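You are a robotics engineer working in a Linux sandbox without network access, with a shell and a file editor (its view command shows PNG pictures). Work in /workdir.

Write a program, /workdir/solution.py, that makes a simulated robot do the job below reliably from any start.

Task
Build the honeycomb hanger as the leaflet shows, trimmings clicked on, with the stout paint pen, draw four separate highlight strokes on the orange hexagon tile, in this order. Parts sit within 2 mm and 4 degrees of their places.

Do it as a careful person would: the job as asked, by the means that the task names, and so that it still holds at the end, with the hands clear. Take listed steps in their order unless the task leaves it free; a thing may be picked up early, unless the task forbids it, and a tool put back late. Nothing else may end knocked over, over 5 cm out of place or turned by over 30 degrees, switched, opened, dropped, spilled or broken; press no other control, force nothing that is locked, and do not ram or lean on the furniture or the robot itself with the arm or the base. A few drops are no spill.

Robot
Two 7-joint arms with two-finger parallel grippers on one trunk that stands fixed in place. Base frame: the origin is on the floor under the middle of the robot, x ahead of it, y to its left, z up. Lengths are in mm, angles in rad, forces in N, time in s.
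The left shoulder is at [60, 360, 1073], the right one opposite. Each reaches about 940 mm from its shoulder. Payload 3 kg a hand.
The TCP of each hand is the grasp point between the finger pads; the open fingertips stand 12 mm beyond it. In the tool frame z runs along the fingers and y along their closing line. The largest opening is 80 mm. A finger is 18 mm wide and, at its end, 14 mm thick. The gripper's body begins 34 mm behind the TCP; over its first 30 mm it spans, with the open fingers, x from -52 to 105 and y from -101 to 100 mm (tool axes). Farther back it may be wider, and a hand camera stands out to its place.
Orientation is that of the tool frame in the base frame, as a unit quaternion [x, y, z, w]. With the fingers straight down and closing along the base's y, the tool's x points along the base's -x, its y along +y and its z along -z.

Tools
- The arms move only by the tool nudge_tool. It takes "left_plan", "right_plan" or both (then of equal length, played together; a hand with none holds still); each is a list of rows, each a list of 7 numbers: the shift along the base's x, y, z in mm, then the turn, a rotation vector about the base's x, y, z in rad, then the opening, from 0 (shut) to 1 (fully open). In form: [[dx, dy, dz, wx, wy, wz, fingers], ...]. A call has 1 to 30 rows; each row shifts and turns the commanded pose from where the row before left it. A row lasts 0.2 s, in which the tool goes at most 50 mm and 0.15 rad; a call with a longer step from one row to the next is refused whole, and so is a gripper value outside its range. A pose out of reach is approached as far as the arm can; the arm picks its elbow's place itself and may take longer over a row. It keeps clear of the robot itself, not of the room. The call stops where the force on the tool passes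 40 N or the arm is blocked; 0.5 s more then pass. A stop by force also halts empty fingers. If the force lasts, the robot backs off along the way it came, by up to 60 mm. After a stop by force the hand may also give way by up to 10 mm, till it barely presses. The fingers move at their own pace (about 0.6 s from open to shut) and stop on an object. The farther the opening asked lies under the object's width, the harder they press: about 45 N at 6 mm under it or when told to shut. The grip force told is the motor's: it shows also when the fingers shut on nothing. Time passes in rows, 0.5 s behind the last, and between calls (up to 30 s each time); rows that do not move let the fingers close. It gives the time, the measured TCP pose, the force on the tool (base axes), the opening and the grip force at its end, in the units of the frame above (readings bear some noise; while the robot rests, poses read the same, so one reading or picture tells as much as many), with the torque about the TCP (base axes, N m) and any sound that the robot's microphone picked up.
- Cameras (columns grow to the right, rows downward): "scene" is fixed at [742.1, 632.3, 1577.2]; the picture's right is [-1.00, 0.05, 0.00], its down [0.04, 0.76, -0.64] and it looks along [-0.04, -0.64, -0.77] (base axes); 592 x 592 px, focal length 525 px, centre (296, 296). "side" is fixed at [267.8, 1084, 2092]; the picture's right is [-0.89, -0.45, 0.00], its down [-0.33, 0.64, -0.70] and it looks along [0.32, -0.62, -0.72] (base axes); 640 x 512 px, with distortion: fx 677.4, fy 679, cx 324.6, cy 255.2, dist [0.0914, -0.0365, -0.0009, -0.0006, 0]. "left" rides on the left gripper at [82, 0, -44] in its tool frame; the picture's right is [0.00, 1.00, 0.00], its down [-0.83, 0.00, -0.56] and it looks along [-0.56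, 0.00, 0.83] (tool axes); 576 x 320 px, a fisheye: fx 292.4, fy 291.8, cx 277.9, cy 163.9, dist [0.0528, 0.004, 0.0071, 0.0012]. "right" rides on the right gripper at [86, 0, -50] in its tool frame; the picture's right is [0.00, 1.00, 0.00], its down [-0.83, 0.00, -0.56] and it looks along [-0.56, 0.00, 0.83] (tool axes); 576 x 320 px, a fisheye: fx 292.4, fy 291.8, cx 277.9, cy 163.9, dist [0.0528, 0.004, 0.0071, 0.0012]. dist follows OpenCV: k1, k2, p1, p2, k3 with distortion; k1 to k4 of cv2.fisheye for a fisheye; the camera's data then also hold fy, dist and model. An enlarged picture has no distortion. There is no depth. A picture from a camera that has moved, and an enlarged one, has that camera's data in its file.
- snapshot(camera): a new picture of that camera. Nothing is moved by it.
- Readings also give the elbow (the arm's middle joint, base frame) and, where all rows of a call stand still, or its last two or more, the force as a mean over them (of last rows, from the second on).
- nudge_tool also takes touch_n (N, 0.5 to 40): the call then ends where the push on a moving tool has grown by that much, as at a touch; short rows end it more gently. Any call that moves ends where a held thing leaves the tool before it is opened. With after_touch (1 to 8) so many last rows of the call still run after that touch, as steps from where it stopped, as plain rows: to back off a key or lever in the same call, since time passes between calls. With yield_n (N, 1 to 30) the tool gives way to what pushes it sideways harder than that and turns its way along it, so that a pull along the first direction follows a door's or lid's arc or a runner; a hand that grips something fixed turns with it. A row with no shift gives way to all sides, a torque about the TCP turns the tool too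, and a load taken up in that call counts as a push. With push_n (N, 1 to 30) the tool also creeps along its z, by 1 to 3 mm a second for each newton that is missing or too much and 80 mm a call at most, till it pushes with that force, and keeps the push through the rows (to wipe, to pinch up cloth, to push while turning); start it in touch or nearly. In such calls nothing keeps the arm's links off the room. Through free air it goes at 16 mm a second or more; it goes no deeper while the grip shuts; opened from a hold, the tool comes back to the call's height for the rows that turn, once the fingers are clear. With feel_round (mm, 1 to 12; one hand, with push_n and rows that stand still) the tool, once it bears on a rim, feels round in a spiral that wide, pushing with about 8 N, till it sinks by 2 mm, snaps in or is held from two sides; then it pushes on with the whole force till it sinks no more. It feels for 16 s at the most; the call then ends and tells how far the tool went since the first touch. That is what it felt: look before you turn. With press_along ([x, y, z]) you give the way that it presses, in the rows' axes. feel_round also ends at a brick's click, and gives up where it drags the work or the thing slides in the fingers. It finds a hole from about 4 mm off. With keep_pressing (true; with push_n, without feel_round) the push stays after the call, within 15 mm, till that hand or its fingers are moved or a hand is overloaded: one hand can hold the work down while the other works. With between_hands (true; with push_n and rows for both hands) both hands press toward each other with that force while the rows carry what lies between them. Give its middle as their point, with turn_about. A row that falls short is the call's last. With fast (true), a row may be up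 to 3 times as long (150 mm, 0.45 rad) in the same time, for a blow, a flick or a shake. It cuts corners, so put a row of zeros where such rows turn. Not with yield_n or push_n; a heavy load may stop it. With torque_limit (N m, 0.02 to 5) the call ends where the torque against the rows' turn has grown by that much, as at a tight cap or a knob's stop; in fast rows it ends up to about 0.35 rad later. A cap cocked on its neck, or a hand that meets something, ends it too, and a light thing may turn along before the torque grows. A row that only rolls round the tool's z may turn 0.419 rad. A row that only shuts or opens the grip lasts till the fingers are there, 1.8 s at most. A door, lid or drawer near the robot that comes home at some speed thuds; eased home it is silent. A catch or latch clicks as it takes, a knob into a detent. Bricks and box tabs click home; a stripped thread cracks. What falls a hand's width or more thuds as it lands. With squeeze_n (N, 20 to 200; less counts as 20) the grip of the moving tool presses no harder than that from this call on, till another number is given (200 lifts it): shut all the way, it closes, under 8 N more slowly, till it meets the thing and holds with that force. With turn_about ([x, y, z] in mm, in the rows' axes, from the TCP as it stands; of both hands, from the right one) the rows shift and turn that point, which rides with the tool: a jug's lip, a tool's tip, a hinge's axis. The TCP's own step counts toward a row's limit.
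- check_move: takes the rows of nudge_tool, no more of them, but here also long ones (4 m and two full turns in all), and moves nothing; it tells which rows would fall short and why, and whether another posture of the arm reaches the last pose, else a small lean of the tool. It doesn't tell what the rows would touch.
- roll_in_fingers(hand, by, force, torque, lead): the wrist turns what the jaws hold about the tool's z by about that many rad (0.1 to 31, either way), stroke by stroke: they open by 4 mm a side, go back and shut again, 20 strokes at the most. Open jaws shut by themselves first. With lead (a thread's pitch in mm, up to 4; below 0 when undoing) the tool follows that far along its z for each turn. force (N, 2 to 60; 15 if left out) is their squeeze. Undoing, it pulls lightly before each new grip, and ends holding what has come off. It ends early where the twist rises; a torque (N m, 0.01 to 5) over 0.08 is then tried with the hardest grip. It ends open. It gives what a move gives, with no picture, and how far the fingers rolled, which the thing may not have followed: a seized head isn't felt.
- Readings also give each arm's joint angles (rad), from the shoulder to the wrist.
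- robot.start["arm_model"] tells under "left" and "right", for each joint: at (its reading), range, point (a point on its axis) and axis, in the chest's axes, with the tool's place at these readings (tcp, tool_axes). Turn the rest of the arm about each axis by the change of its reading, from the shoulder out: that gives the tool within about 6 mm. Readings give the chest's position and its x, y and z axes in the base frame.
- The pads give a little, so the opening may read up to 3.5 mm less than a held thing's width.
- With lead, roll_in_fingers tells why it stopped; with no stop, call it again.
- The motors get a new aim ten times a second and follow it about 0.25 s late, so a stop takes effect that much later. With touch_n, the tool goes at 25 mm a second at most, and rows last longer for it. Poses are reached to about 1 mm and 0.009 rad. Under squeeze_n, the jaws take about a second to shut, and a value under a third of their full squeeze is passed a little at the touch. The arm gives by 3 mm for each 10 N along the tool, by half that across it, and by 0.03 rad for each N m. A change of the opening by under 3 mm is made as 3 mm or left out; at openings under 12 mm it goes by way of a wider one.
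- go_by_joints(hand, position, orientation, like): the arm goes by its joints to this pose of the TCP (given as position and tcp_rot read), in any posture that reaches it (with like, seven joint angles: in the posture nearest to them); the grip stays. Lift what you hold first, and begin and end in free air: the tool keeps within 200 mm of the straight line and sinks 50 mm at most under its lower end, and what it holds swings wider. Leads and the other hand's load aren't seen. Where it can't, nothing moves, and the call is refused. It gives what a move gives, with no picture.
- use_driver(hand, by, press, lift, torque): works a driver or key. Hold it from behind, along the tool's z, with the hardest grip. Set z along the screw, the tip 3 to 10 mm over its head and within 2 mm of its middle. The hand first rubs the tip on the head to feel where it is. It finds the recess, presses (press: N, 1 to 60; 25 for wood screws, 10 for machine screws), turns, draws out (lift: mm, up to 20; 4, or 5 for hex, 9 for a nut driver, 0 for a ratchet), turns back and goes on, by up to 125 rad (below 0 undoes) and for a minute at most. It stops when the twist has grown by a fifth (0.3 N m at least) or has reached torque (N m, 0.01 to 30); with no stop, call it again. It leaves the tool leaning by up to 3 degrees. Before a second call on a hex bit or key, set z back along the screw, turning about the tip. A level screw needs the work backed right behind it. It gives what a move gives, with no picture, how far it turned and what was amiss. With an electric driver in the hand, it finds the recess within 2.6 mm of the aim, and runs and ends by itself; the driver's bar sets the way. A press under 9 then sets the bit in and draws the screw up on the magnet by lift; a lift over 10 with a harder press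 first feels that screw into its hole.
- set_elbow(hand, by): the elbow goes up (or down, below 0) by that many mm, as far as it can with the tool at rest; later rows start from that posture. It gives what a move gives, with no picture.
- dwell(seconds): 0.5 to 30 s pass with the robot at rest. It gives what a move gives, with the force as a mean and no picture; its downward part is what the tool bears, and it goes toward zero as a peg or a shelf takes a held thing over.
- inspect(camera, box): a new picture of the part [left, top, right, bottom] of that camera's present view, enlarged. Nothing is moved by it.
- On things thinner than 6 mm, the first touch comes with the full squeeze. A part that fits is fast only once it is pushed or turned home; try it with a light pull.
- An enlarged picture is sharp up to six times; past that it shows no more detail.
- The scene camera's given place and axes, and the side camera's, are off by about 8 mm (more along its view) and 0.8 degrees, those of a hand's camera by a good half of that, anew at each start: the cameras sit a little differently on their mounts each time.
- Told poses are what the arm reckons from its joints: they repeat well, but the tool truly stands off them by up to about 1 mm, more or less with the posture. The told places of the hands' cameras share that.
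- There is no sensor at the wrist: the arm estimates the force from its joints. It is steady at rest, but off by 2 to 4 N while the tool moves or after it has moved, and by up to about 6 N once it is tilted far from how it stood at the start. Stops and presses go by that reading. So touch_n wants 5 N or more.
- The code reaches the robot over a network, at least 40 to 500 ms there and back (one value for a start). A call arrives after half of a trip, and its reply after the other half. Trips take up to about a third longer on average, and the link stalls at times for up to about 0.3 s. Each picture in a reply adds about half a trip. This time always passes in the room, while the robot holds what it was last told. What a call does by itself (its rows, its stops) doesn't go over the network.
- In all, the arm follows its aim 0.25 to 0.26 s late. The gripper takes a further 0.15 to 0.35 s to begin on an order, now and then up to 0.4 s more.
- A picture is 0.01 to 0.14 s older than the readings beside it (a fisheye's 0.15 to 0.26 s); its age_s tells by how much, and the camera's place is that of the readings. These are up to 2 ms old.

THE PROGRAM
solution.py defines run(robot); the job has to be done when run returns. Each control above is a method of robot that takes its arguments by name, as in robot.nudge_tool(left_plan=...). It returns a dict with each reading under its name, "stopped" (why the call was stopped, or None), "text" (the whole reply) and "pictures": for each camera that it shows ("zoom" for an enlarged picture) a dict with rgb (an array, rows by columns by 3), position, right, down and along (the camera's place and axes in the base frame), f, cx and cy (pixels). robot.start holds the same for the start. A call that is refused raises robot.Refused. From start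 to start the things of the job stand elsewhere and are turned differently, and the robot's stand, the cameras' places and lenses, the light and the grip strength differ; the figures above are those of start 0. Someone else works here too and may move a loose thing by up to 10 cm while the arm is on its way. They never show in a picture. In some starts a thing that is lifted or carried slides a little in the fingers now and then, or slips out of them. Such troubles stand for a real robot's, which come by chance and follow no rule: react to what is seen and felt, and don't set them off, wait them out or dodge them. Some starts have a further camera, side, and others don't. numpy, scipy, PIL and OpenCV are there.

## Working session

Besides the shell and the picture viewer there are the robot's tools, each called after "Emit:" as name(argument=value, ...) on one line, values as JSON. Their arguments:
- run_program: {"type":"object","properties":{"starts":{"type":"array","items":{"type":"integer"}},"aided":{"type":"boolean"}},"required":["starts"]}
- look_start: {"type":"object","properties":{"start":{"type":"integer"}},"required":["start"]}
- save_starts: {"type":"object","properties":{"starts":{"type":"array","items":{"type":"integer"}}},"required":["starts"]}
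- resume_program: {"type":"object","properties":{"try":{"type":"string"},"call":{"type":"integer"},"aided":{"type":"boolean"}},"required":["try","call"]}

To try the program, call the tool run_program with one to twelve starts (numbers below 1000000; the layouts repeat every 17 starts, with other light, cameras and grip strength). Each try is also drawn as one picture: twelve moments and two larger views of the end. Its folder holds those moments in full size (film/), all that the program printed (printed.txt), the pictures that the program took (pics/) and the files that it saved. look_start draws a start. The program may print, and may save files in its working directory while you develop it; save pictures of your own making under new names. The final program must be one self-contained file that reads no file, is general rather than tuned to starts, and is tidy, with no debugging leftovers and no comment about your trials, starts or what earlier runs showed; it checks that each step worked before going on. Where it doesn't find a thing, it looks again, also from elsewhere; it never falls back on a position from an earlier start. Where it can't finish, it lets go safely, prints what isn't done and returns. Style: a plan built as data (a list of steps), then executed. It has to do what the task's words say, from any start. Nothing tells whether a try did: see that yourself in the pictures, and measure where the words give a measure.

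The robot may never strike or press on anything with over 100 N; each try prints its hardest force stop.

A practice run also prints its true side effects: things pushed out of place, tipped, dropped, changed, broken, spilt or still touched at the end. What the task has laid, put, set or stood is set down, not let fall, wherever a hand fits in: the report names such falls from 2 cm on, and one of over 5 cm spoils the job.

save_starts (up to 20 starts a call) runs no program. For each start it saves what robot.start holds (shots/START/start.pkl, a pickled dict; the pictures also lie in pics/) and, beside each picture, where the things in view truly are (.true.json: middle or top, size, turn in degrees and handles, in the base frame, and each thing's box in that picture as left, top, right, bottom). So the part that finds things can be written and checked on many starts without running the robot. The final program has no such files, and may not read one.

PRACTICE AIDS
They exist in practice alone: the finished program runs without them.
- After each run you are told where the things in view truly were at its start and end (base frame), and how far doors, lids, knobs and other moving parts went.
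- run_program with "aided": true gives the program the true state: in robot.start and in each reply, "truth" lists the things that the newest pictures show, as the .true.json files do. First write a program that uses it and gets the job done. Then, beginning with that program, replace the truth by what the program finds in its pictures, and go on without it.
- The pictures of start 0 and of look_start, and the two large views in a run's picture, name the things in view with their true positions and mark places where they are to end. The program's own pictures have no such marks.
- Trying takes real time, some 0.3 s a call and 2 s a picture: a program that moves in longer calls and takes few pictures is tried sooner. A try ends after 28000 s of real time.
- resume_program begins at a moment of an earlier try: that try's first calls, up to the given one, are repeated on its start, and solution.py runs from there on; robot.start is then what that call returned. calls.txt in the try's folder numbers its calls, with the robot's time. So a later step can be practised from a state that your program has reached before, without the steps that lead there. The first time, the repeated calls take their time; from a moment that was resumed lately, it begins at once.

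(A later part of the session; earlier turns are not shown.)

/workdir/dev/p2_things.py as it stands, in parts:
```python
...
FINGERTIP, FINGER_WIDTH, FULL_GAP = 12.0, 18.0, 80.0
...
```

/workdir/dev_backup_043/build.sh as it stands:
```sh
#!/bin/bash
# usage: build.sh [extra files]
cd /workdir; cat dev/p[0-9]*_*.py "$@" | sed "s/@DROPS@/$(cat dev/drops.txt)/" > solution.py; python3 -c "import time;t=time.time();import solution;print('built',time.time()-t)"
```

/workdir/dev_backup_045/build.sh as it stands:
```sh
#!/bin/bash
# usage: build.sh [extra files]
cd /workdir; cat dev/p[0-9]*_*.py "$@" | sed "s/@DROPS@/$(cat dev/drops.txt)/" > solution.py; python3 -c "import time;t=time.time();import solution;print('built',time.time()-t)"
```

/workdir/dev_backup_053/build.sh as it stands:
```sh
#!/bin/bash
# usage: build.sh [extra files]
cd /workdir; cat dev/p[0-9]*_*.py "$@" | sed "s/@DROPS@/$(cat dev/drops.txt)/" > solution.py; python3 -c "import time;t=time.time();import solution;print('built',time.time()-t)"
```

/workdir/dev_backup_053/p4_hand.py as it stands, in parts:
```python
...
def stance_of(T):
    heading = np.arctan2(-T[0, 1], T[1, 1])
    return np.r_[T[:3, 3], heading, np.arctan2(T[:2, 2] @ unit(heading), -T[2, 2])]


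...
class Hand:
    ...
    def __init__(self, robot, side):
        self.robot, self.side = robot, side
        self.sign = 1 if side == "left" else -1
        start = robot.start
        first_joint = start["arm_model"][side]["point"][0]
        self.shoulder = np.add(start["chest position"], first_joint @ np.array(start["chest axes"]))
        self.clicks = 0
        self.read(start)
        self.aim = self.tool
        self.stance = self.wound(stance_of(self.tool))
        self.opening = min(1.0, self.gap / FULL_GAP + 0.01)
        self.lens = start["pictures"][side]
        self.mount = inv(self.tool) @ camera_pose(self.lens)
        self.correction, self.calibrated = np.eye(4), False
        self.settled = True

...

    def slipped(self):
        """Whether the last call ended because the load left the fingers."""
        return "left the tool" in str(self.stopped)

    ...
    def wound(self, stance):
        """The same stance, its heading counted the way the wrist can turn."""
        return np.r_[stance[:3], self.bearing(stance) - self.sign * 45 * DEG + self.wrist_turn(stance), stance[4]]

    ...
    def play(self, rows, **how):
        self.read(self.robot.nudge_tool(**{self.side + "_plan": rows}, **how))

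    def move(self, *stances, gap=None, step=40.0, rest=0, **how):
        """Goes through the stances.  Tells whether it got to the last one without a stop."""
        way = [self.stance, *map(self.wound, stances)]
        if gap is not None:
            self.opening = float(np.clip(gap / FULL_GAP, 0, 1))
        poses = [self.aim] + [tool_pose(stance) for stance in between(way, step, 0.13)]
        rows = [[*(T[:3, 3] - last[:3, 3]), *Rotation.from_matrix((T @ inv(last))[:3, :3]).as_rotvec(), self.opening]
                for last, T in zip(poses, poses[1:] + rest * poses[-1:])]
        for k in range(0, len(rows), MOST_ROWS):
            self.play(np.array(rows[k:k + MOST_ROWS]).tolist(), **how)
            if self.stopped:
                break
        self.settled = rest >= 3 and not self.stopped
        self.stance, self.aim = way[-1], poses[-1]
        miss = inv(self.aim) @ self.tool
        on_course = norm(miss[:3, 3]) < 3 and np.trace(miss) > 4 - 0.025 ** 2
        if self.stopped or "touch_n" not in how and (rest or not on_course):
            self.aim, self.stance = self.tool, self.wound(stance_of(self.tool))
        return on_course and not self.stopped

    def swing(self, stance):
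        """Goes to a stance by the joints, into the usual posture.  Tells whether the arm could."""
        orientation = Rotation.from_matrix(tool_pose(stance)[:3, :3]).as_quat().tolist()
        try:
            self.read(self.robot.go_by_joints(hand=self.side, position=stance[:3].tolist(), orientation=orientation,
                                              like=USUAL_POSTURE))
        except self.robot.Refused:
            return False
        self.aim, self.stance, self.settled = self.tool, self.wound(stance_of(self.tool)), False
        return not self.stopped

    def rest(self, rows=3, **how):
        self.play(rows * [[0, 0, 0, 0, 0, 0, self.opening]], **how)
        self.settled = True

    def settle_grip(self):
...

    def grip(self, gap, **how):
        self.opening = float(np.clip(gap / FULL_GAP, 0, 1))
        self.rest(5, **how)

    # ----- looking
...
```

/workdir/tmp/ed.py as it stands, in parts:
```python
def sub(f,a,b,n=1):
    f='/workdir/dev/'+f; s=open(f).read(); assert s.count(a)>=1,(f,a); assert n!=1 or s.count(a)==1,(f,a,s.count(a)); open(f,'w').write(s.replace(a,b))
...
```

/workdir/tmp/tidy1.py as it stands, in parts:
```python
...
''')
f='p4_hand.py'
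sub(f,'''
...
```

```bash
cd /workdir && python3 - <<'E'
import sys; sys.path.insert(0,'tmp')
from ed import *
sub('p4_hand.py','''    def rest(self, rows=3, **how):
        self.play(rows * [[0, 0, 0, 0, 0, 0, self.opening]], **how)
        self.settled = True
''','''    def rest(self, rows=3):
        self.play(rows * [[0, 0, 0, 0, 0, 0, self.opening]])
        self.settled = True
        if self.stopped:
            self.take_stock()
''')
sub('p4_hand.py','''    def grip(self, gap, **how):
        self.opening = float(np.clip(gap / FULL_GAP, 0, 1))
        self.rest(5, **how)
''','''    def grip(self, gap):
        """Opens or shuts the fingers.  A stop by force halts them, so they are told again then."""
        self.opening = float(np.clip(gap / FULL_GAP, 0, 1))
        for _ in range(3):
            self.rest(5)
            if not self.stopped or self.slipped():
                return
''')
sub('p4_hand.py','''            self.aim, self.stance = self.tool, self.wound(stance_of(self.tool))
        return on_course''','''            self.take_stock()
        return on_course''')
sub('p4_hand.py','''        self.aim, self.stance, self.settled = self.tool, self.wound(stance_of(self.tool)), False
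''','''        self.take_stock()
        self.settled = False
''')
sub('p4_hand.py','''        self.aim = self.tool
        self.stance = self.wound(stance_of(self.tool))
''','''        self.take_stock()
''')
sub('p4_hand.py','''    def slipped(self):''','''    def take_stock(self):
        """Takes the measured pose for the one that was told."""
        self.aim, self.stance = self.tool, self.wound(stance_of(self.tool))

    def slipped(self):''')
E
sed -i 's/take_stock/rebase/g' dev/p4_hand.py; sed -n 72,112p dev/p4_hand.py; sed -n 145,205p dev/p4_hand.py; cat dev/p3b_chart.py
```

```text
    """One arm with its gripper and camera.  It keeps track of the pose that it was last told."""

    def __init__(self, robot, side):
        self.robot, self.side = robot, side
        self.sign = 1 if side == "left" else -1
        start = robot.start
        first_joint = start["arm_model"][side]["point"][0]
        self.shoulder = np.add(start["chest position"], first_joint @ np.array(start["chest axes"]))
        self.clicks = 0
        self.read(start)
        self.rebase()
        self.opening = min(1.0, self.gap / FULL_GAP + 0.01)
        self.lens = start["pictures"][side]
        self.mount = inv(self.tool) @ camera_pose(self.lens)
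        self.correction, self.calibrated = np.eye(4), False
        self.settled = True

    def read(self, reply):
        self.tool = np.eye(4)
        self.tool[:3, :3] = Rotation.from_quat(reply[self.side + "_tcp_rot"]).as_matrix()
        self.tool[:3, 3] = reply[self.side + "_position"]
        self.gap = reply[self.side + "_finger_gap"]
        self.joints = np.array(reply[self.side + "_joint angles"])
        self.stopped, self.time = reply["stopped"], reply["t"]
        self.clicks += any(sound in str(reply.get("heard")) for sound in ("snap", "click"))

    def rebase(self):
        """Takes the measured pose for the one that was told."""
        self.aim, self.stance = self.tool, self.wound(stance_of(self.tool))

    def slipped(self):
        """Whether the last call ended because the load left the fingers."""
        return "left the tool" in str(self.stopped)

    # ----- reach

    def bearing(self, point):
        return np.arctan2(point[1] - self.shoulder[1], point[0] - self.shoulder[0])

    def wrist_turn(self, stance):
        """How far the last joint stands from the middle of its range."""
        self.read(self.robot.nudge_tool(**{self.side + "_plan": rows}, **how))

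    def move(self, *stances, gap=None, step=40.0, rest=0, **how):
        """Goes through the stances.  Tells whether it got to the last one without a stop."""
        way = [self.stance, *map(self.wound, stances)]
        if gap is not None:
            self.opening = float(np.clip(gap / FULL_GAP, 0, 1))
        poses = [self.aim] + [tool_pose(stance) for stance in between(way, step, 0.13)]
        rows = [[*(T[:3, 3] - last[:3, 3]), *Rotation.from_matrix((T @ inv(last))[:3, :3]).as_rotvec(), self.opening]
                for last, T in zip(poses, poses[1:] + rest * poses[-1:])]
        for k in range(0, len(rows), MOST_ROWS):
            self.play(np.array(rows[k:k + MOST_ROWS]).tolist(), **how)
            if self.stopped:
                break
        self.settled = rest >= 3 and not self.stopped
        self.stance, self.aim = way[-1], poses[-1]
        miss = inv(self.aim) @ self.tool
        on_course = norm(miss[:3, 3]) < 3 and np.trace(miss) > 4 - 0.025 ** 2
        if self.stopped or "touch_n" not in how and (rest or not on_course):
            self.rebase()
        return on_course and not self.stopped

    def swing(self, stance):
        """Goes to a stance by the joints, into the usual posture.  Tells whether the arm could."""
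        orientation = Rotation.from_matrix(tool_pose(stance)[:3, :3]).as_quat().tolist()
        try:
            self.read(self.robot.go_by_joints(hand=self.side, position=stance[:3].tolist(), orientation=orientation,
                                              like=USUAL_POSTURE))
        except self.robot.Refused:
            return False
        self.rebase()
        self.settled = False
        return not self.stopped

    def rest(self, rows=3):
        self.play(rows * [[0, 0, 0, 0, 0, 0, self.opening]])
        self.settled = True
        if self.stopped:
            self.rebase()

    def settle_grip(self):
        """Waits till the fingers have stopped moving."""
        for _ in range(6):
            before = self.gap
            self.rest()
            if abs(self.gap - before) < 0.25:
                break

    def grip(self, gap):
        """Opens or shuts the fingers.  A stop by force halts them, so they are told again then."""
        self.opening = float(np.clip(gap / FULL_GAP, 0, 1))
        for _ in range(3):
            self.rest(5)
            if not self.stopped or self.slipped():
                return

    # ----- looking

    def camera(self):
        return self.tool @ self.mount @ self.correction



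# Colours against the table's: logarithms of red to green, green to blue, and brightness.
PALETTE = {"table": (0, 0, 0), "shade": (0.02, 0.02, -0.45), "white": (0.1, 0.12, 0.28), "black": (0.1, 0.13, -0.9),
           "teal": (-0.22, 0.06, -0.15), "orange": (0.37, 0.75, -0.15), "yellow": (0.3, 1.15, -0.3),
           "red": (0.95, 0.3, -0.65), "brown": (0.42, 0.37, -0.75), "tan": (0.26, 0.39, -0.12)}

# What a thing shows from above: (colours, from radius, to radius, least and usual share of that ring).
GROUND = "table shade"
MARKS = {
    "frame": [("brown", 0, 60, 0.5, 0.95)],
    "orange": [("orange", 0, 30, 0.25, 0.6), ("orange tan white", 0, 30, 0.5, 0.9)],
    "white": [("white", 0, 30, 0.4, 0.9), (GROUND, 40, 46, 0.2, 0.5)],
    "teal": [("teal", 0, 30, 0.4, 0.95)],
    "bead": [("red", 0, 8, 0.3, 0.85)],
    "sunflower": [("yellow orange", 9, 17, 0.4, 0.8), ("brown red", 0, 6, 0.3, 0.8)],
    "bee": [("yellow orange tan", 0, 16, 0.05, 0.2), ("black", 0, 16, 0.0, 0.04), ("white", 0, 12, 0.05, 0.2),
            (GROUND, 21, 28, 0.8, 0.97), ("table", 18, 28, 0.4, 0.75)],
    "bow": [("black", 10, 28, 0.02, 0.1), ("orange tan brown", 0, 8, 0.4, 0.85),
            ("black white shade", 14, 28, 0.25, 0.5), (GROUND + " black white", 14, 40, 0.8, 0.93)],
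    "stand": [("tan", 0, 32, 0.4, 0.9)],
}
# All the colours of a thing, its most telling ones, and the least share of it that these cover from any side.
TINTS = {
    "frame": ("brown tan", "brown", 0.1),
    "orange": ("orange tan white yellow", "orange", 0.2),
    "white": ("white", "white", 0.2),
    "teal": ("teal", "teal", 0.2),
    "bead": ("red brown", "red", 0.2),
    "sunflower": ("yellow orange brown red", "yellow orange", 0.2),
    "bee": ("yellow orange tan black white", "yellow orange tan", 0.12),
    "bow": ("black white orange tan brown", "black", 0.08),
    "stand": ("tan brown", "tan", 0.2),
    "pen": ("black white", "black", 0.1),
}


def nearest_colours(tone):
    """The palette's entries for logarithms of red, green and blue against the table's."""
    colour = tone @ np.array([[1, -1, 0], [0, 1, -1], [1 / 3, 1 / 3, 1 / 3]], np.float32).T
    weights = np.float32([1, 0.7, 0.4])
    return np.argmin([np.square((colour - np.float32(entry)) * weights).sum(-1) for entry in PALETTE.values()], axis=0)


def among(colours, names):
    return np.isin(colours, [list(PALETTE).index(name) for name in names.split()])


def tinted(view, table_tone, name, T):
    """Whether a view shows a thing's telling colours where it would be at that pose."""
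    mask = np.zeros(view.rgb.shape[:2], np.uint8)
    cv2.fillConvexPoly(mask, cv2.convexHull(view.pixels(apply(T, KINDS[name].shape.points)).astype(np.int32)), 1)
    _, telling, least = TINTS[name]
    return np.sum(among(nearest_colours(np.log(view.rgb[mask > 0] + 8.0) - table_tone), telling)) > least * mask.sum()


def largest(mask):
    """The largest connected part of a mask."""
    labels, _ = ndimage.label(mask)
    return labels == 1 + np.argmax(np.bincount(labels.ravel(), minlength=2)[1:])


def filled(mask):
    """The convex hull of a mask."""
    hull = np.zeros(mask.shape, np.uint8)
    if mask.any():
        cv2.fillConvexPoly(hull, cv2.convexHull(cv2.findNonZero(mask.astype(np.uint8))), 1)
    return hull > 0


class Chart:
    """A wide view laid flat on the table: the bare table, the leaflet, and the colours of the rest."""

    CELL = 1.5

    def __init__(self, view, height):
        self.view = view
        heading = stance_of(view.tool)[3]
        self.origin = pose(*view.camera[:2, 3], height, heading) @ pose(-120, -420)
        ahead, across = np.meshgrid(np.arange(0, 720, self.CELL), np.arange(0, 840, self.CELL), indexing="ij")
        self.points = apply(self.origin, np.dstack([ahead, across, 0 * ahead]))
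        size, coarse = ahead.shape[::-1], self.points[::4, ::4]
        seen = view.shows(coarse.reshape(-1, 3)).reshape(coarse.shape[:2])
        seen = ndimage.minimum_filter(cv2.resize(seen.astype(np.uint8), size, interpolation=cv2.INTER_NEAREST), 9) > 0
        rgb = view.sample(view.rgb, view.pixels(self.points)).astype(np.float32)
        tone = np.log(cv2.GaussianBlur(rgb, (0, 0), 0.7) + 8)
        slope = sum(np.square(cv2.Sobel(tone, cv2.CV_32F, *order, scale=1 / 8)).sum(2) for order in ((1, 0), (0, 1)))
        self.bare = largest(seen & (cv2.GaussianBlur(np.sqrt(slope), (0, 0), 1.5) < 0.022))
        self.table_tone = np.median(tone[self.bare], axis=0)
        weight = self.bare[::4, ::4].astype(np.float32) + 1e-4
        known = np.where(self.bare[..., None], tone, self.table_tone)[::4, ::4]
        table = cv2.GaussianBlur(known * weight[..., None], (0, 0), 7) / cv2.GaussianBlur(weight, (0, 0), 7)[..., None]
        self.colour = np.where(seen, nearest_colours(tone - cv2.resize(table, size)), -1)
        self.colour[~filled(self.bare)] = -1
        self.paper = self.find_paper(ahead)
        self.colour[filled(self.paper)] = -1

    def find_paper(self, ahead):
        """The white of the leaflet: patches that are larger than any part, or far off and cut by the view's edge."""
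        paper = cv2.GaussianBlur(among(self.colour, "white").astype(np.float32), (0, 0), 3) > 0.6
        labels, _ = ndimage.label((self.colour >= 0) & ~self.bare)
        for k, cut in enumerate(ndimage.find_objects(labels), 1):
            mine = labels[cut] == k
            around = tuple(slice(max(0, c.start - 1), c.stop + 1) for c in cut)
            big = (paper[cut] & mine).sum() * self.CELL ** 2 > 4500
            cut_off = np.any(self.colour[around][ndimage.binary_dilation(labels[around] == k)] < 0)
            if not (big or cut_off and ahead[cut].max() > 520):
                paper[cut] &= ~mine
        return paper & ~self.bare

    def blank_leaflet(self, foot, half_width):
        """Leaves out the leaflet, whose pictures have the colours of the parts, where its place is known."""
        sheet = Solid(np.vstack([box([4, 200], [-half_width, half_width], [-1]),
                                 box([4 + LEAFLET_LEAN * 300], [-half_width, half_width], [300])]))
        eye, cells = (apply(inv(foot), points) for points in (self.view.camera[:3, 3], self.points.reshape(-1, 3)))
        self.colour[sheet.hides(eye, cells).reshape(self.colour.shape)] = -1

    def share(self, mask, inner, outer):
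        """For each cell, the share of the ring round it that the mask covers."""
        steps = np.arange(-int(outer / self.CELL), int(outer / self.CELL) + 1) * self.CELL
        radius = np.hypot(steps, steps[:, None])
        kernel = ((radius >= inner) & (radius <= outer)).astype(np.float32)
        return cv2.filter2D(mask.astype(np.float32), -1, kernel / kernel.sum())

    def behind(self, discs):
        """The cells that upright cylinders (x, y, lowest z, radius, highest z) hide."""
        mask = np.zeros(self.colour.shape, np.uint8)
        for x, y, low, radius, high in discs:
            pixels = self.view.pixels(lathe([(radius + 4, low), (radius + 4, high)], centre=(x, y)))
            shadow = apply(inv(self.origin), self.view.on_plane(pixels, self.origin[2, 3]))
            cv2.fillConvexPoly(mask, cv2.convexHull((shadow[:, 1::-1] / self.CELL).astype(np.int32)), 1)
        return mask > 0

    def peak(self, score):
        best = np.unravel_index(cv2.GaussianBlur(score.astype(np.float32), (0, 0), 2).argmax(), score.shape)
        return self.points[best], score[best]

    def spot(self, name, covered):
        """Where a thing shows best, lying by itself outside the covered discs, and how well (1 at best)."""
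        score = np.ones(self.colour.shape, np.float32)
        for x, y, radius in covered:
            score[norm(self.points[..., :2] - (x, y)) < radius] = 0
        for colours, inner, outer, least, usual in MARKS[name]:
            score *= np.clip((self.share(among(self.colour, colours), inner, outer) - least) / (usual - least), 0, 1)
        return self.peak(score)

    def strays(self, name, riders, known, near):
        """The places, the likeliest first, that show colours of a thing which the known things don't account for."""
        odd = among(self.colour, " ".join(TINTS[part][0] for part in {name, *riders}))
        for other, T in known.items():
            odd &= ~(self.behind(KINDS[other].discs(T)) & among(self.colour, TINTS[other][0]))
        _, telling, least = TINTS[name]
        radius = max(KINDS[name].radius, KINDS[name].height / 4)
        told = self.share(odd & among(self.colour, telling), 0, radius)
        score = self.share(odd, 0, radius) * np.clip(told / least, 0.2, 1)
        score /= 1 + (norm(self.points[..., :2] - near[:2]) / 200) ** 2
        for _ in range(3):
            point, best = self.peak(score)
            if best > 0.03:
                yield point
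            score[norm(self.points[..., :2] - point[:2]) < radius + 12] = 0
```

```bash
cd /workdir && dev/build.sh dev/dbg.py && cp -r dev dev_backup_062
```

```text
built 0.5805776119232178
```

Emit:
run_program(starts=[2036,2037,2038,2039,2040,2041,2042,2043,2044,2045,2046,2047])

```text
start 2036: the program ran to its end; ended at 542 s after 279 calls; force stops 0; side effects: none; picture: runs/062_start2036/film.png
truly, at the start (base frame, mm): honeycomb frame middle [742.0, 99.0, 753.0], turned -157.0 degrees; teal hexagon tile middle [884.0, -133.0, 747.0], turned 80.0 degrees; orange hexagon tile middle [772.0, 361.0, 747.0], turned 2.0 degrees; white hexagon tile middle [661.0, 413.0, 747.0], turned -1.0 degrees; red bead middle [665.0, 279.0, 747.0], turned 123.0 degrees; small sunflower middle [673.0, -347.0, 747.0], turned 15.0 degrees; gingham bow middle [733.0, -123.0, 748.0], turned 79.0 degrees; resin bee middle [804.0, 261.0, 747.0], turned -51.0 degrees; stout paint pen middle [764.0, -249.0, 811.0], turned -80.0 degrees; pen stand middle [763.0, -250.0, 763.0], turned -80.0 degrees
truly, at the end (base frame, mm): honeycomb frame middle [660.0, 3.0, 753.0], turned -157.0 degrees; teal hexagon tile middle [707.0, 44.0, 753.0], turned 83.0 degrees; orange hexagon tile middle [638.0, 51.0, 753.0], turned -156.0 degrees; white hexagon tile middle [599.0, -3.0, 753.0], turned -37.0 degrees; red bead middle [648.0, 31.0, 767.0], turned 125.0 degrees; small sunflower middle [598.0, -3.0, 768.0], turned 22.0 degrees; gingham bow middle [665.0, -9.0, 768.0], turned -157.0 degrees; resin bee middle [707.0, 44.0, 768.0], turned -156.0 degrees; stout paint pen middle [765.0, -249.0, 812.0], turned -85.0 degrees
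@279 done

start 2037: the program ran to its end; ended at 435 s after 276 calls; force stops 0; side effects: none; picture: runs/062_start2037/film.png
truly, at the start (base frame, mm): honeycomb frame middle [858.0, 135.0, 753.0], turned 76.0 degrees; teal hexagon tile middle [822.0, -199.0, 747.0], turned 54.0 degrees; orange hexagon tile middle [751.0, 345.0, 747.0], turned 78.0 degrees; white hexagon tile middle [637.0, 324.0, 747.0], turned 19.0 degrees; red bead middle [646.0, 60.0, 747.0], turned 78.0 degrees; small sunflower middle [731.0, -23.0, 747.0], turned 178.0 degrees; gingham bow middle [675.0, -238.0, 748.0], turned 54.0 degrees; resin bee middle [666.0, 236.0, 747.0], turned 111.0 degrees; stout paint pen middle [681.0, -350.0, 811.0], turned -114.0 degrees; pen stand middle [679.0, -351.0, 763.0], turned -114.0 degrees
truly, at the end (base frame, mm): honeycomb frame middle [678.0, 104.0, 753.0], turned 77.0 degrees; teal hexagon tile middle [682.0, 42.0, 753.0], turned 77.0 degrees; orange hexagon tile middle [729.0, 92.0, 753.0], turned 77.0 degrees; white hexagon tile middle [710.0, 157.0, 753.0], turned 17.0 degrees; red bead middle [708.0, 97.0, 767.0], turned 74.0 degrees; small sunflower middle [710.0, 157.0, 768.0], turned -175.0 degrees; gingham bow middle [664.0, 107.0, 768.0], turned 76.0 degrees; resin bee middle [682.0, 42.0, 768.0], turned 76.0 degrees; stout paint pen middle [681.0, -350.0, 812.0], turned -115.0 degrees; pen stand middle [679.0, -351.0, 763.0], turned -114.0 degrees
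@276 done

start 2038: the program ran to its end; ended at 485 s after 296 calls; force stops 0; side effects: none; picture: runs/062_start2038/film.png
truly, at the start (base frame, mm): honeycomb frame middle [845.0, 22.0, 753.0], turned -165.0 degrees; teal hexagon tile middle [673.0, -330.0, 747.0], turned 112.0 degrees; orange hexagon tile middle [746.0, 240.0, 747.0], turned -3.0 degrees; white hexagon tile middle [671.0, -6.0, 747.0], turned 6.0 degrees; red bead middle [627.0, 168.0, 747.0], turned -12.0 degrees; small sunflower middle [672.0, -143.0, 747.0], turned 103.0 degrees; gingham bow middle [602.0, -102.0, 748.0], turned 101.0 degrees; resin bee middle [853.0, 313.0, 747.0], turned -33.0 degrees; stout paint pen middle [776.0, -299.0, 811.0], turned -101.0 degrees; pen stand middle [775.0, -300.0, 763.0], turned -101.0 degrees
truly, at the end (base frame, mm): honeycomb frame middle [672.0, -20.0, 753.0], turned -164.0 degrees; teal hexagon tile middle [724.0, 14.0, 753.0], turned 75.0 degrees; orange hexagon tile middle [657.0, 31.0, 753.0], turned -164.0 degrees; white hexagon tile middle [611.0, -18.0, 753.0], turned -44.0 degrees; red bead middle [664.0, 10.0, 767.0], turned -16.0 degrees; small sunflower middle [610.0, -18.0, 768.0], turned 123.0 degrees; gingham bow middle [676.0, -33.0, 768.0], turned -166.0 degrees; resin bee middle [724.0, 14.0, 768.0], turned -165.0 degrees; stout paint pen middle [776.0, -300.0, 812.0], turned -101.0 degrees; pen stand middle [775.0, -300.0, 763.0], turned -101.0 degrees
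@296 done

start 2039: the program ran to its end; ended at 593 s after 307 calls; force stops 0; side effects: none; picture: runs/062_start2039/film.png
truly, at the start (base frame, mm): honeycomb frame middle [771.0, 68.0, 753.0], turned 2.0 degrees; teal hexagon tile middle [784.0, -407.0, 747.0], turned 106.0 degrees; orange hexagon tile middle [820.0, 255.0, 747.0], turned -13.0 degrees; white hexagon tile middle [649.0, 258.0, 747.0], turned -110.0 degrees; red bead middle [743.0, 229.0, 747.0], turned -46.0 degrees; small sunflower middle [738.0, -102.0, 747.0], turned 85.0 degrees; gingham bow middle [896.0, -175.0, 748.0], turned 124.0 degrees; resin bee middle [687.0, -95.0, 747.0], turned 79.0 degrees; stout paint pen middle [707.0, -205.0, 811.0], turned -82.0 degrees; pen stand middle [707.0, -206.0, 763.0], turned -82.0 degrees
truly, at the end (base frame, mm): honeycomb frame middle [667.0, 40.0, 753.0], turned 2.0 degrees; teal hexagon tile middle [609.0, 18.0, 753.0], turned 122.0 degrees; orange hexagon tile middle [669.0, -13.0, 753.0], turned 2.0 degrees; white hexagon tile middle [726.0, 23.0, 753.0], turned -118.0 degrees; red bead middle [668.0, 9.0, 767.0], turned -43.0 degrees; small sunflower middle [726.0, 23.0, 768.0], turned 108.0 degrees; gingham bow middle [666.0, 53.0, 768.0], turned 2.0 degrees; resin bee middle [608.0, 18.0, 768.0], turned 2.0 degrees; stout paint pen middle [709.0, -205.0, 812.0], turned -67.0 degrees; pen stand middle [709.0, -206.0, 763.0], turned -82.0 degrees
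@307 done

start 2040: the program ran to its end; ended at 530 s after 338 calls; force stops 0; side effects: none; picture: runs/062_start2040/film.png
truly, at the start (base frame, mm): honeycomb frame middle [775.0, 27.0, 753.0], turned -138.0 degrees; teal hexagon tile middle [808.0, -454.0, 747.0], turned 72.0 degrees; orange hexagon tile middle [672.0, 268.0, 747.0], turned -52.0 degrees; white hexagon tile middle [856.0, 298.0, 747.0], turned -22.0 degrees; red bead middle [839.0, 191.0, 747.0], turned 76.0 degrees; small sunflower middle [808.0, -161.0, 747.0], turned -70.0 degrees; gingham bow middle [929.0, -320.0, 748.0], turned 37.0 degrees; resin bee middle [736.0, 346.0, 747.0], turned 31.0 degrees; stout paint pen middle [820.0, -326.0, 811.0], turned -100.0 degrees
truly, at the end (base frame, mm): honeycomb frame middle [693.0, -32.0, 753.0], turned -126.0 degrees; teal hexagon tile middle [714.0, 27.0, 753.0], turned 54.0 degrees; orange hexagon tile middle [651.0, -1.0, 753.0], turned -126.0 degrees; white hexagon tile middle [643.0, -67.0, 753.0], turned -6.0 degrees; red bead middle [669.0, -13.0, 767.0], turned 70.0 degrees; small sunflower middle [643.0, -68.0, 768.0], turned -54.0 degrees; gingham bow middle [704.0, -40.0, 768.0], turned -126.0 degrees; resin bee middle [713.0, 27.0, 768.0], turned -126.0 degrees; stout paint pen middle [820.0, -325.0, 812.0], turned -115.0 degrees
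@338 done

start 2041: the program ran to its end; ended at 1933 s after 966 calls; force stops 0; side effects: paint pen on the floor; picture: runs/062_start2041/film.png
truly, at the start (base frame, mm): honeycomb frame middle [743.0, 27.0, 753.0], turned -82.0 degrees; teal hexagon tile middle [648.0, -302.0, 747.0], turned 93.0 degrees; orange hexagon tile middle [692.0, 266.0, 747.0], turned 164.0 degrees; white hexagon tile middle [761.0, 362.0, 747.0], turned 64.0 degrees; red bead middle [718.0, 190.0, 747.0], turned -65.0 degrees; small sunflower middle [790.0, -200.0, 747.0], turned 29.0 degrees; gingham bow middle [702.0, -134.0, 748.0], turned 16.0 degrees; resin bee middle [823.0, 241.0, 747.0], turned 120.0 degrees; stout paint pen middle [816.0, -307.0, 811.0], turned -78.0 degrees; pen stand middle [816.0, -308.0, 763.0], turned -78.0 degrees
truly, at the end (base frame, mm): honeycomb frame middle [701.0, 23.0, 753.0], turned -81.0 degrees; teal hexagon tile middle [673.0, 79.0, 753.0], turned 99.0 degrees; orange hexagon tile middle [649.0, 15.0, 753.0], turned -81.0 degrees; white hexagon tile middle [691.0, -38.0, 753.0], turned 40.0 degrees; red bead middle [670.0, 19.0, 767.0], turned -67.0 degrees; small sunflower middle [692.0, -38.0, 768.0], turned -8.0 degrees; gingham bow middle [714.0, 26.0, 768.0], turned -81.0 degrees; resin bee middle [673.0, 79.0, 768.0], turned -81.0 degrees; stout paint pen middle [424.0, -142.0, 8.0], turned 83.0 degrees; sanding block middle [983.0, 690.0, 895.0], turned -90.0 degrees
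@98 lay the teal tile into the frame: the teal tile slipped out of the fingers
@98 the teal tile fell
@269 draw stroke 1: the right hand lost its hold
@270 the pen fell
@358 draw stroke 1: not found: pen
@486 draw stroke 1: not found: pen
@566 @JOINTS left [620.0, 300.0, 1090.3529574307454] -> [619.7, 300.1, 1090.6] [-0.229, 0.03, 0.337, 1.984, -0.01, 1.124, 0.11] None
@656 draw stroke 1: not found: pen stand
@716 @JOINTS left [620.0, 300.0, 1090.3529574307454] -> [619.9, 299.6, 1090.4] [-0.045, 0.033, 0.155, 1.977, -0.009, 1.134, 0.113] None
@748 draw stroke 1: not found: pen stand
@779 @JOINTS right [620.0, -300.0, 1090.3529574307454] -> [620.1, -299.5, 1090.5] [-0.084, 0.033, 0.194, 1.979, -0.007, 1.131, 0.11] None
@839 draw stroke 1: not found: pen stand
@884 @JOINTS left [620.0, 300.0, 1090.3529574307454] -> [620.2, 300.0, 1090.3] [-0.323, 0.037, 0.435, 1.976, -0.017, 1.133, 0.122] None
@929 draw stroke 1: not found: pen stand
DBG: cut off

start 2042: the program ran to its end; ended at 627 s after 290 calls; force stops 0; side effects: none; picture: runs/062_start2042/film.png
truly, at the start (base frame, mm): honeycomb frame middle [819.0, -61.0, 753.0], turned -97.0 degrees; teal hexagon tile middle [620.0, -8.0, 747.0], turned -45.0 degrees; orange hexagon tile middle [753.0, 400.0, 747.0], turned -147.0 degrees; white hexagon tile middle [601.0, 146.0, 747.0], turned -109.0 degrees; red bead middle [762.0, 266.0, 747.0], turned -141.0 degrees; small sunflower middle [697.0, 207.0, 747.0], turned -112.0 degrees; gingham bow middle [658.0, -138.0, 748.0], turned 22.0 degrees; resin bee middle [682.0, 296.0, 747.0], turned -14.0 degrees; stout paint pen middle [781.0, -257.0, 811.0], turned -129.0 degrees; pen stand middle [780.0, -257.0, 763.0], turned -129.0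 degrees
truly, at the end (base frame, mm): honeycomb frame middle [731.0, 55.0, 753.0], turned -98.0 degrees; teal hexagon tile middle [720.0, 116.0, 753.0], turned -38.0 degrees; orange hexagon tile middle [678.0, 61.0, 753.0], turned -97.0 degrees; white hexagon tile middle [704.0, -1.0, 753.0], turned -97.0 degrees; red bead middle [700.0, 59.0, 767.0], turned -137.0 degrees; small sunflower middle [704.0, -1.0, 768.0], turned -133.0 degrees; gingham bow middle [744.0, 53.0, 768.0], turned -97.0 degrees; resin bee middle [720.0, 116.0, 768.0], turned -98.0 degrees; stout paint pen middle [782.0, -258.0, 812.0], turned -128.0 degrees
@43 lay the orange tile into the frame: the left hand lost its hold
@44 the orange tile fell
@290 done

start 2043: the program ran to its end; ended at 463 s after 288 calls; force stops 0; side effects: none; picture: runs/062_start2043/film.png
truly, at the start (base frame, mm): honeycomb frame middle [822.0, -57.0, 753.0], turned -84.0 degrees; teal hexagon tile middle [762.0, -263.0, 747.0], turned 76.0 degrees; orange hexagon tile middle [682.0, 139.0, 747.0], turned -151.0 degrees; white hexagon tile middle [893.0, 158.0, 747.0], turned 109.0 degrees; red bead middle [630.0, -46.0, 747.0], turned 42.0 degrees; small sunflower middle [658.0, -259.0, 747.0], turned 66.0 degrees; gingham bow middle [849.0, -272.0, 748.0], turned 86.0 degrees; resin bee middle [644.0, -139.0, 747.0], turned 62.0 degrees; stout paint pen middle [822.0, -380.0, 811.0], turned -103.0 degrees
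truly, at the end (base frame, mm): honeycomb frame middle [716.0, -1.0, 753.0], turned -96.0 degrees; teal hexagon tile middle [703.0, 60.0, 753.0], turned 85.0 degrees; orange hexagon tile middle [663.0, 4.0, 753.0], turned -96.0 degrees; white hexagon tile middle [691.0, -57.0, 753.0], turned 84.0 degrees; red bead middle [685.0, 2.0, 767.0], turned 46.0 degrees; small sunflower middle [691.0, -57.0, 768.0], turned 84.0 degrees; gingham bow middle [729.0, -2.0, 768.0], turned -96.0 degrees; resin bee middle [703.0, 60.0, 768.0], turned -96.0 degrees; stout paint pen middle [822.0, -380.0, 812.0], turned -103.0 degrees
@288 done

start 2044: the program ran to its end; ended at 497 s after 304 calls; force stops 0; side effects: none; picture: runs/062_start2044/film.png
truly, at the start (base frame, mm): honeycomb frame middle [781.0, 107.0, 753.0], turned -2.0 degrees; teal hexagon tile middle [713.0, -60.0, 747.0], turned 51.0 degrees; orange hexagon tile middle [911.0, 321.0, 747.0], turned -70.0 degrees; white hexagon tile middle [725.0, 315.0, 747.0], turned -73.0 degrees; red bead middle [772.0, 498.0, 747.0], turned 178.0 degrees; small sunflower middle [862.0, -81.0, 747.0], turned -36.0 degrees; gingham bow middle [618.0, -61.0, 748.0], turned 0.0 degrees; resin bee middle [805.0, 359.0, 747.0], turned -53.0 degrees; stout paint pen middle [697.0, -262.0, 811.0], turned -109.0 degrees; pen stand middle [696.0, -262.0, 763.0], turned -109.0 degrees
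truly, at the end (base frame, mm): honeycomb frame middle [658.0, 77.0, 753.0], turned -15.0 degrees; teal hexagon tile middle [597.0, 74.0, 753.0], turned 46.0 degrees; orange hexagon tile middle [645.0, 26.0, 753.0], turned -14.0 degrees; white hexagon tile middle [710.0, 44.0, 753.0], turned -75.0 degrees; red bead middle [650.0, 47.0, 767.0], turned 124.0 degrees; small sunflower middle [711.0, 44.0, 768.0], turned -14.0 degrees; gingham bow middle [662.0, 90.0, 768.0], turned -14.0 degrees; resin bee middle [596.0, 74.0, 768.0], turned -14.0 degrees; stout paint pen middle [697.0, -262.0, 812.0], turned -104.0 degrees; pen stand middle [696.0, -262.0, 763.0], turned -109.0 degrees
truly, parts that move: top drawer tower drawer slides from 0 (shut) to 304 (open) mm: 0 at the start, 0 to 0 on the way, 0 at the end
@304 done

start 2045: the program ran to its end; ended at 700 s after 398 calls; force stops 0; side effects: none; picture: runs/062_start2045/film.png
truly, at the start (base frame, mm): honeycomb frame middle [821.0, -96.0, 753.0], turned -94.0 degrees; teal hexagon tile middle [703.0, -341.0, 747.0], turned -89.0 degrees; orange hexagon tile middle [774.0, 299.0, 747.0], turned 7.0 degrees; white hexagon tile middle [789.0, 80.0, 747.0], turned -27.0 degrees; red bead middle [858.0, 155.0, 747.0], turned -45.0 degrees; small sunflower middle [642.0, -170.0, 747.0], turned -40.0 degrees; gingham bow middle [650.0, -83.0, 748.0], turned 139.0 degrees; resin bee middle [631.0, 44.0, 747.0], turned -144.0 degrees; stout paint pen middle [866.0, -356.0, 811.0], turned -128.0 degrees; pen stand middle [865.0, -356.0, 763.0], turned -128.0 degrees
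truly, at the end (base frame, mm): honeycomb frame middle [717.0, -25.0, 753.0], turned -107.0 degrees; teal hexagon tile middle [716.0, 37.0, 753.0], turned -106.0 degrees; orange hexagon tile middle [667.0, -10.0, 753.0], turned -107.0 degrees; white hexagon tile middle [683.0, -76.0, 753.0], turned 13.0 degrees; red bead middle [688.0, -16.0, 767.0], turned -51.0 degrees; small sunflower middle [682.0, -76.0, 768.0], turned -34.0 degrees; gingham bow middle [730.0, -29.0, 768.0], turned -107.0 degrees; resin bee middle [716.0, 37.0, 768.0], turned -106.0 degrees; stout paint pen middle [856.0, -365.0, 812.0], turned -98.0 degrees
@247 click the bow on: the right hand lost its hold
@248 the bow fell
@337 put the pen back: the right hand lost its hold
@338 the pen fell
@398 done

start 2046: the program ran to its end; ended at 546 s after 317 calls; force stops 0; side effects: none; picture: runs/062_start2046/film.png
truly, at the start (base frame, mm): honeycomb frame middle [828.0, 84.0, 753.0], turned -83.0 degrees; teal hexagon tile middle [674.0, 3.0, 747.0], turned -180.0 degrees; orange hexagon tile middle [852.0, 272.0, 747.0], turned -73.0 degrees; white hexagon tile middle [635.0, 110.0, 747.0], turned -138.0 degrees; red bead middle [762.0, 275.0, 747.0], turned 2.0 degrees; small sunflower middle [757.0, -235.0, 747.0], turned 142.0 degrees; gingham bow middle [687.0, -96.0, 748.0], turned 62.0 degrees; resin bee middle [924.0, 377.0, 747.0], turned -63.0 degrees; stout paint pen middle [787.0, -325.0, 811.0], turned -127.0 degrees; pen stand middle [786.0, -325.0, 763.0], turned -127.0 degrees
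truly, at the end (base frame, mm): honeycomb frame middle [686.0, 163.0, 753.0], turned -82.0 degrees; teal hexagon tile middle [658.0, 219.0, 753.0], turned 158.0 degrees; orange hexagon tile middle [633.0, 155.0, 753.0], turned -82.0 degrees; white hexagon tile middle [675.0, 102.0, 753.0], turned -141.0 degrees; red bead middle [655.0, 159.0, 767.0], turned 0.0 degrees; small sunflower middle [675.0, 102.0, 768.0], turned 134.0 degrees; gingham bow middle [699.0, 165.0, 768.0], turned -82.0 degrees; resin bee middle [659.0, 219.0, 768.0], turned -82.0 degrees; stout paint pen middle [788.0, -326.0, 812.0], turned -128.0 degrees; pen stand middle [786.0, -325.0, 763.0], turned -127.0 degrees
truly, parts that move: top drawer tower drawer slides from 0 (shut) to 304 (open) mm: 0 at the start, 0 to 0 on the way, 0 at the end
@317 done

start 2047: the program ran to its end; ended at 410 s after 265 calls; force stops 0; side effects: none; picture: runs/062_start2047/film.png
truly, at the start (base frame, mm): honeycomb frame middle [825.0, 7.0, 753.0], turned 106.0 degrees; teal hexagon tile middle [710.0, -186.0, 747.0], turned -179.0 degrees; orange hexagon tile middle [678.0, 357.0, 747.0], turned 9.0 degrees; white hexagon tile middle [590.0, 174.0, 747.0], turned -35.0 degrees; red bead middle [628.0, 71.0, 747.0], turned 104.0 degrees; small sunflower middle [596.0, -50.0, 747.0], turned -125.0 degrees; gingham bow middle [681.0, -273.0, 748.0], turned 115.0 degrees; resin bee middle [712.0, 222.0, 747.0], turned -131.0 degrees; stout paint pen middle [832.0, -304.0, 811.0], turned -66.0 degrees; pen stand middle [831.0, -305.0, 763.0], turned -66.0 degrees
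truly, at the end (base frame, mm): honeycomb frame middle [694.0, 34.0, 753.0], turned 106.0 degrees; teal hexagon tile middle [729.0, -18.0, 753.0], turned 166.0 degrees; orange hexagon tile middle [745.0, 49.0, 753.0], turned 106.0 degrees; white hexagon tile middle [696.0, 96.0, 753.0], turned -14.0 degrees; red bead middle [724.0, 42.0, 767.0], turned 91.0 degrees; small sunflower middle [696.0, 96.0, 768.0], turned -109.0 degrees; gingham bow middle [681.0, 30.0, 768.0], turned 106.0 degrees; resin bee middle [729.0, -18.0, 768.0], turned 106.0 degrees; stout paint pen middle [832.0, -305.0, 812.0], turned -81.0 degrees
@265 done
```

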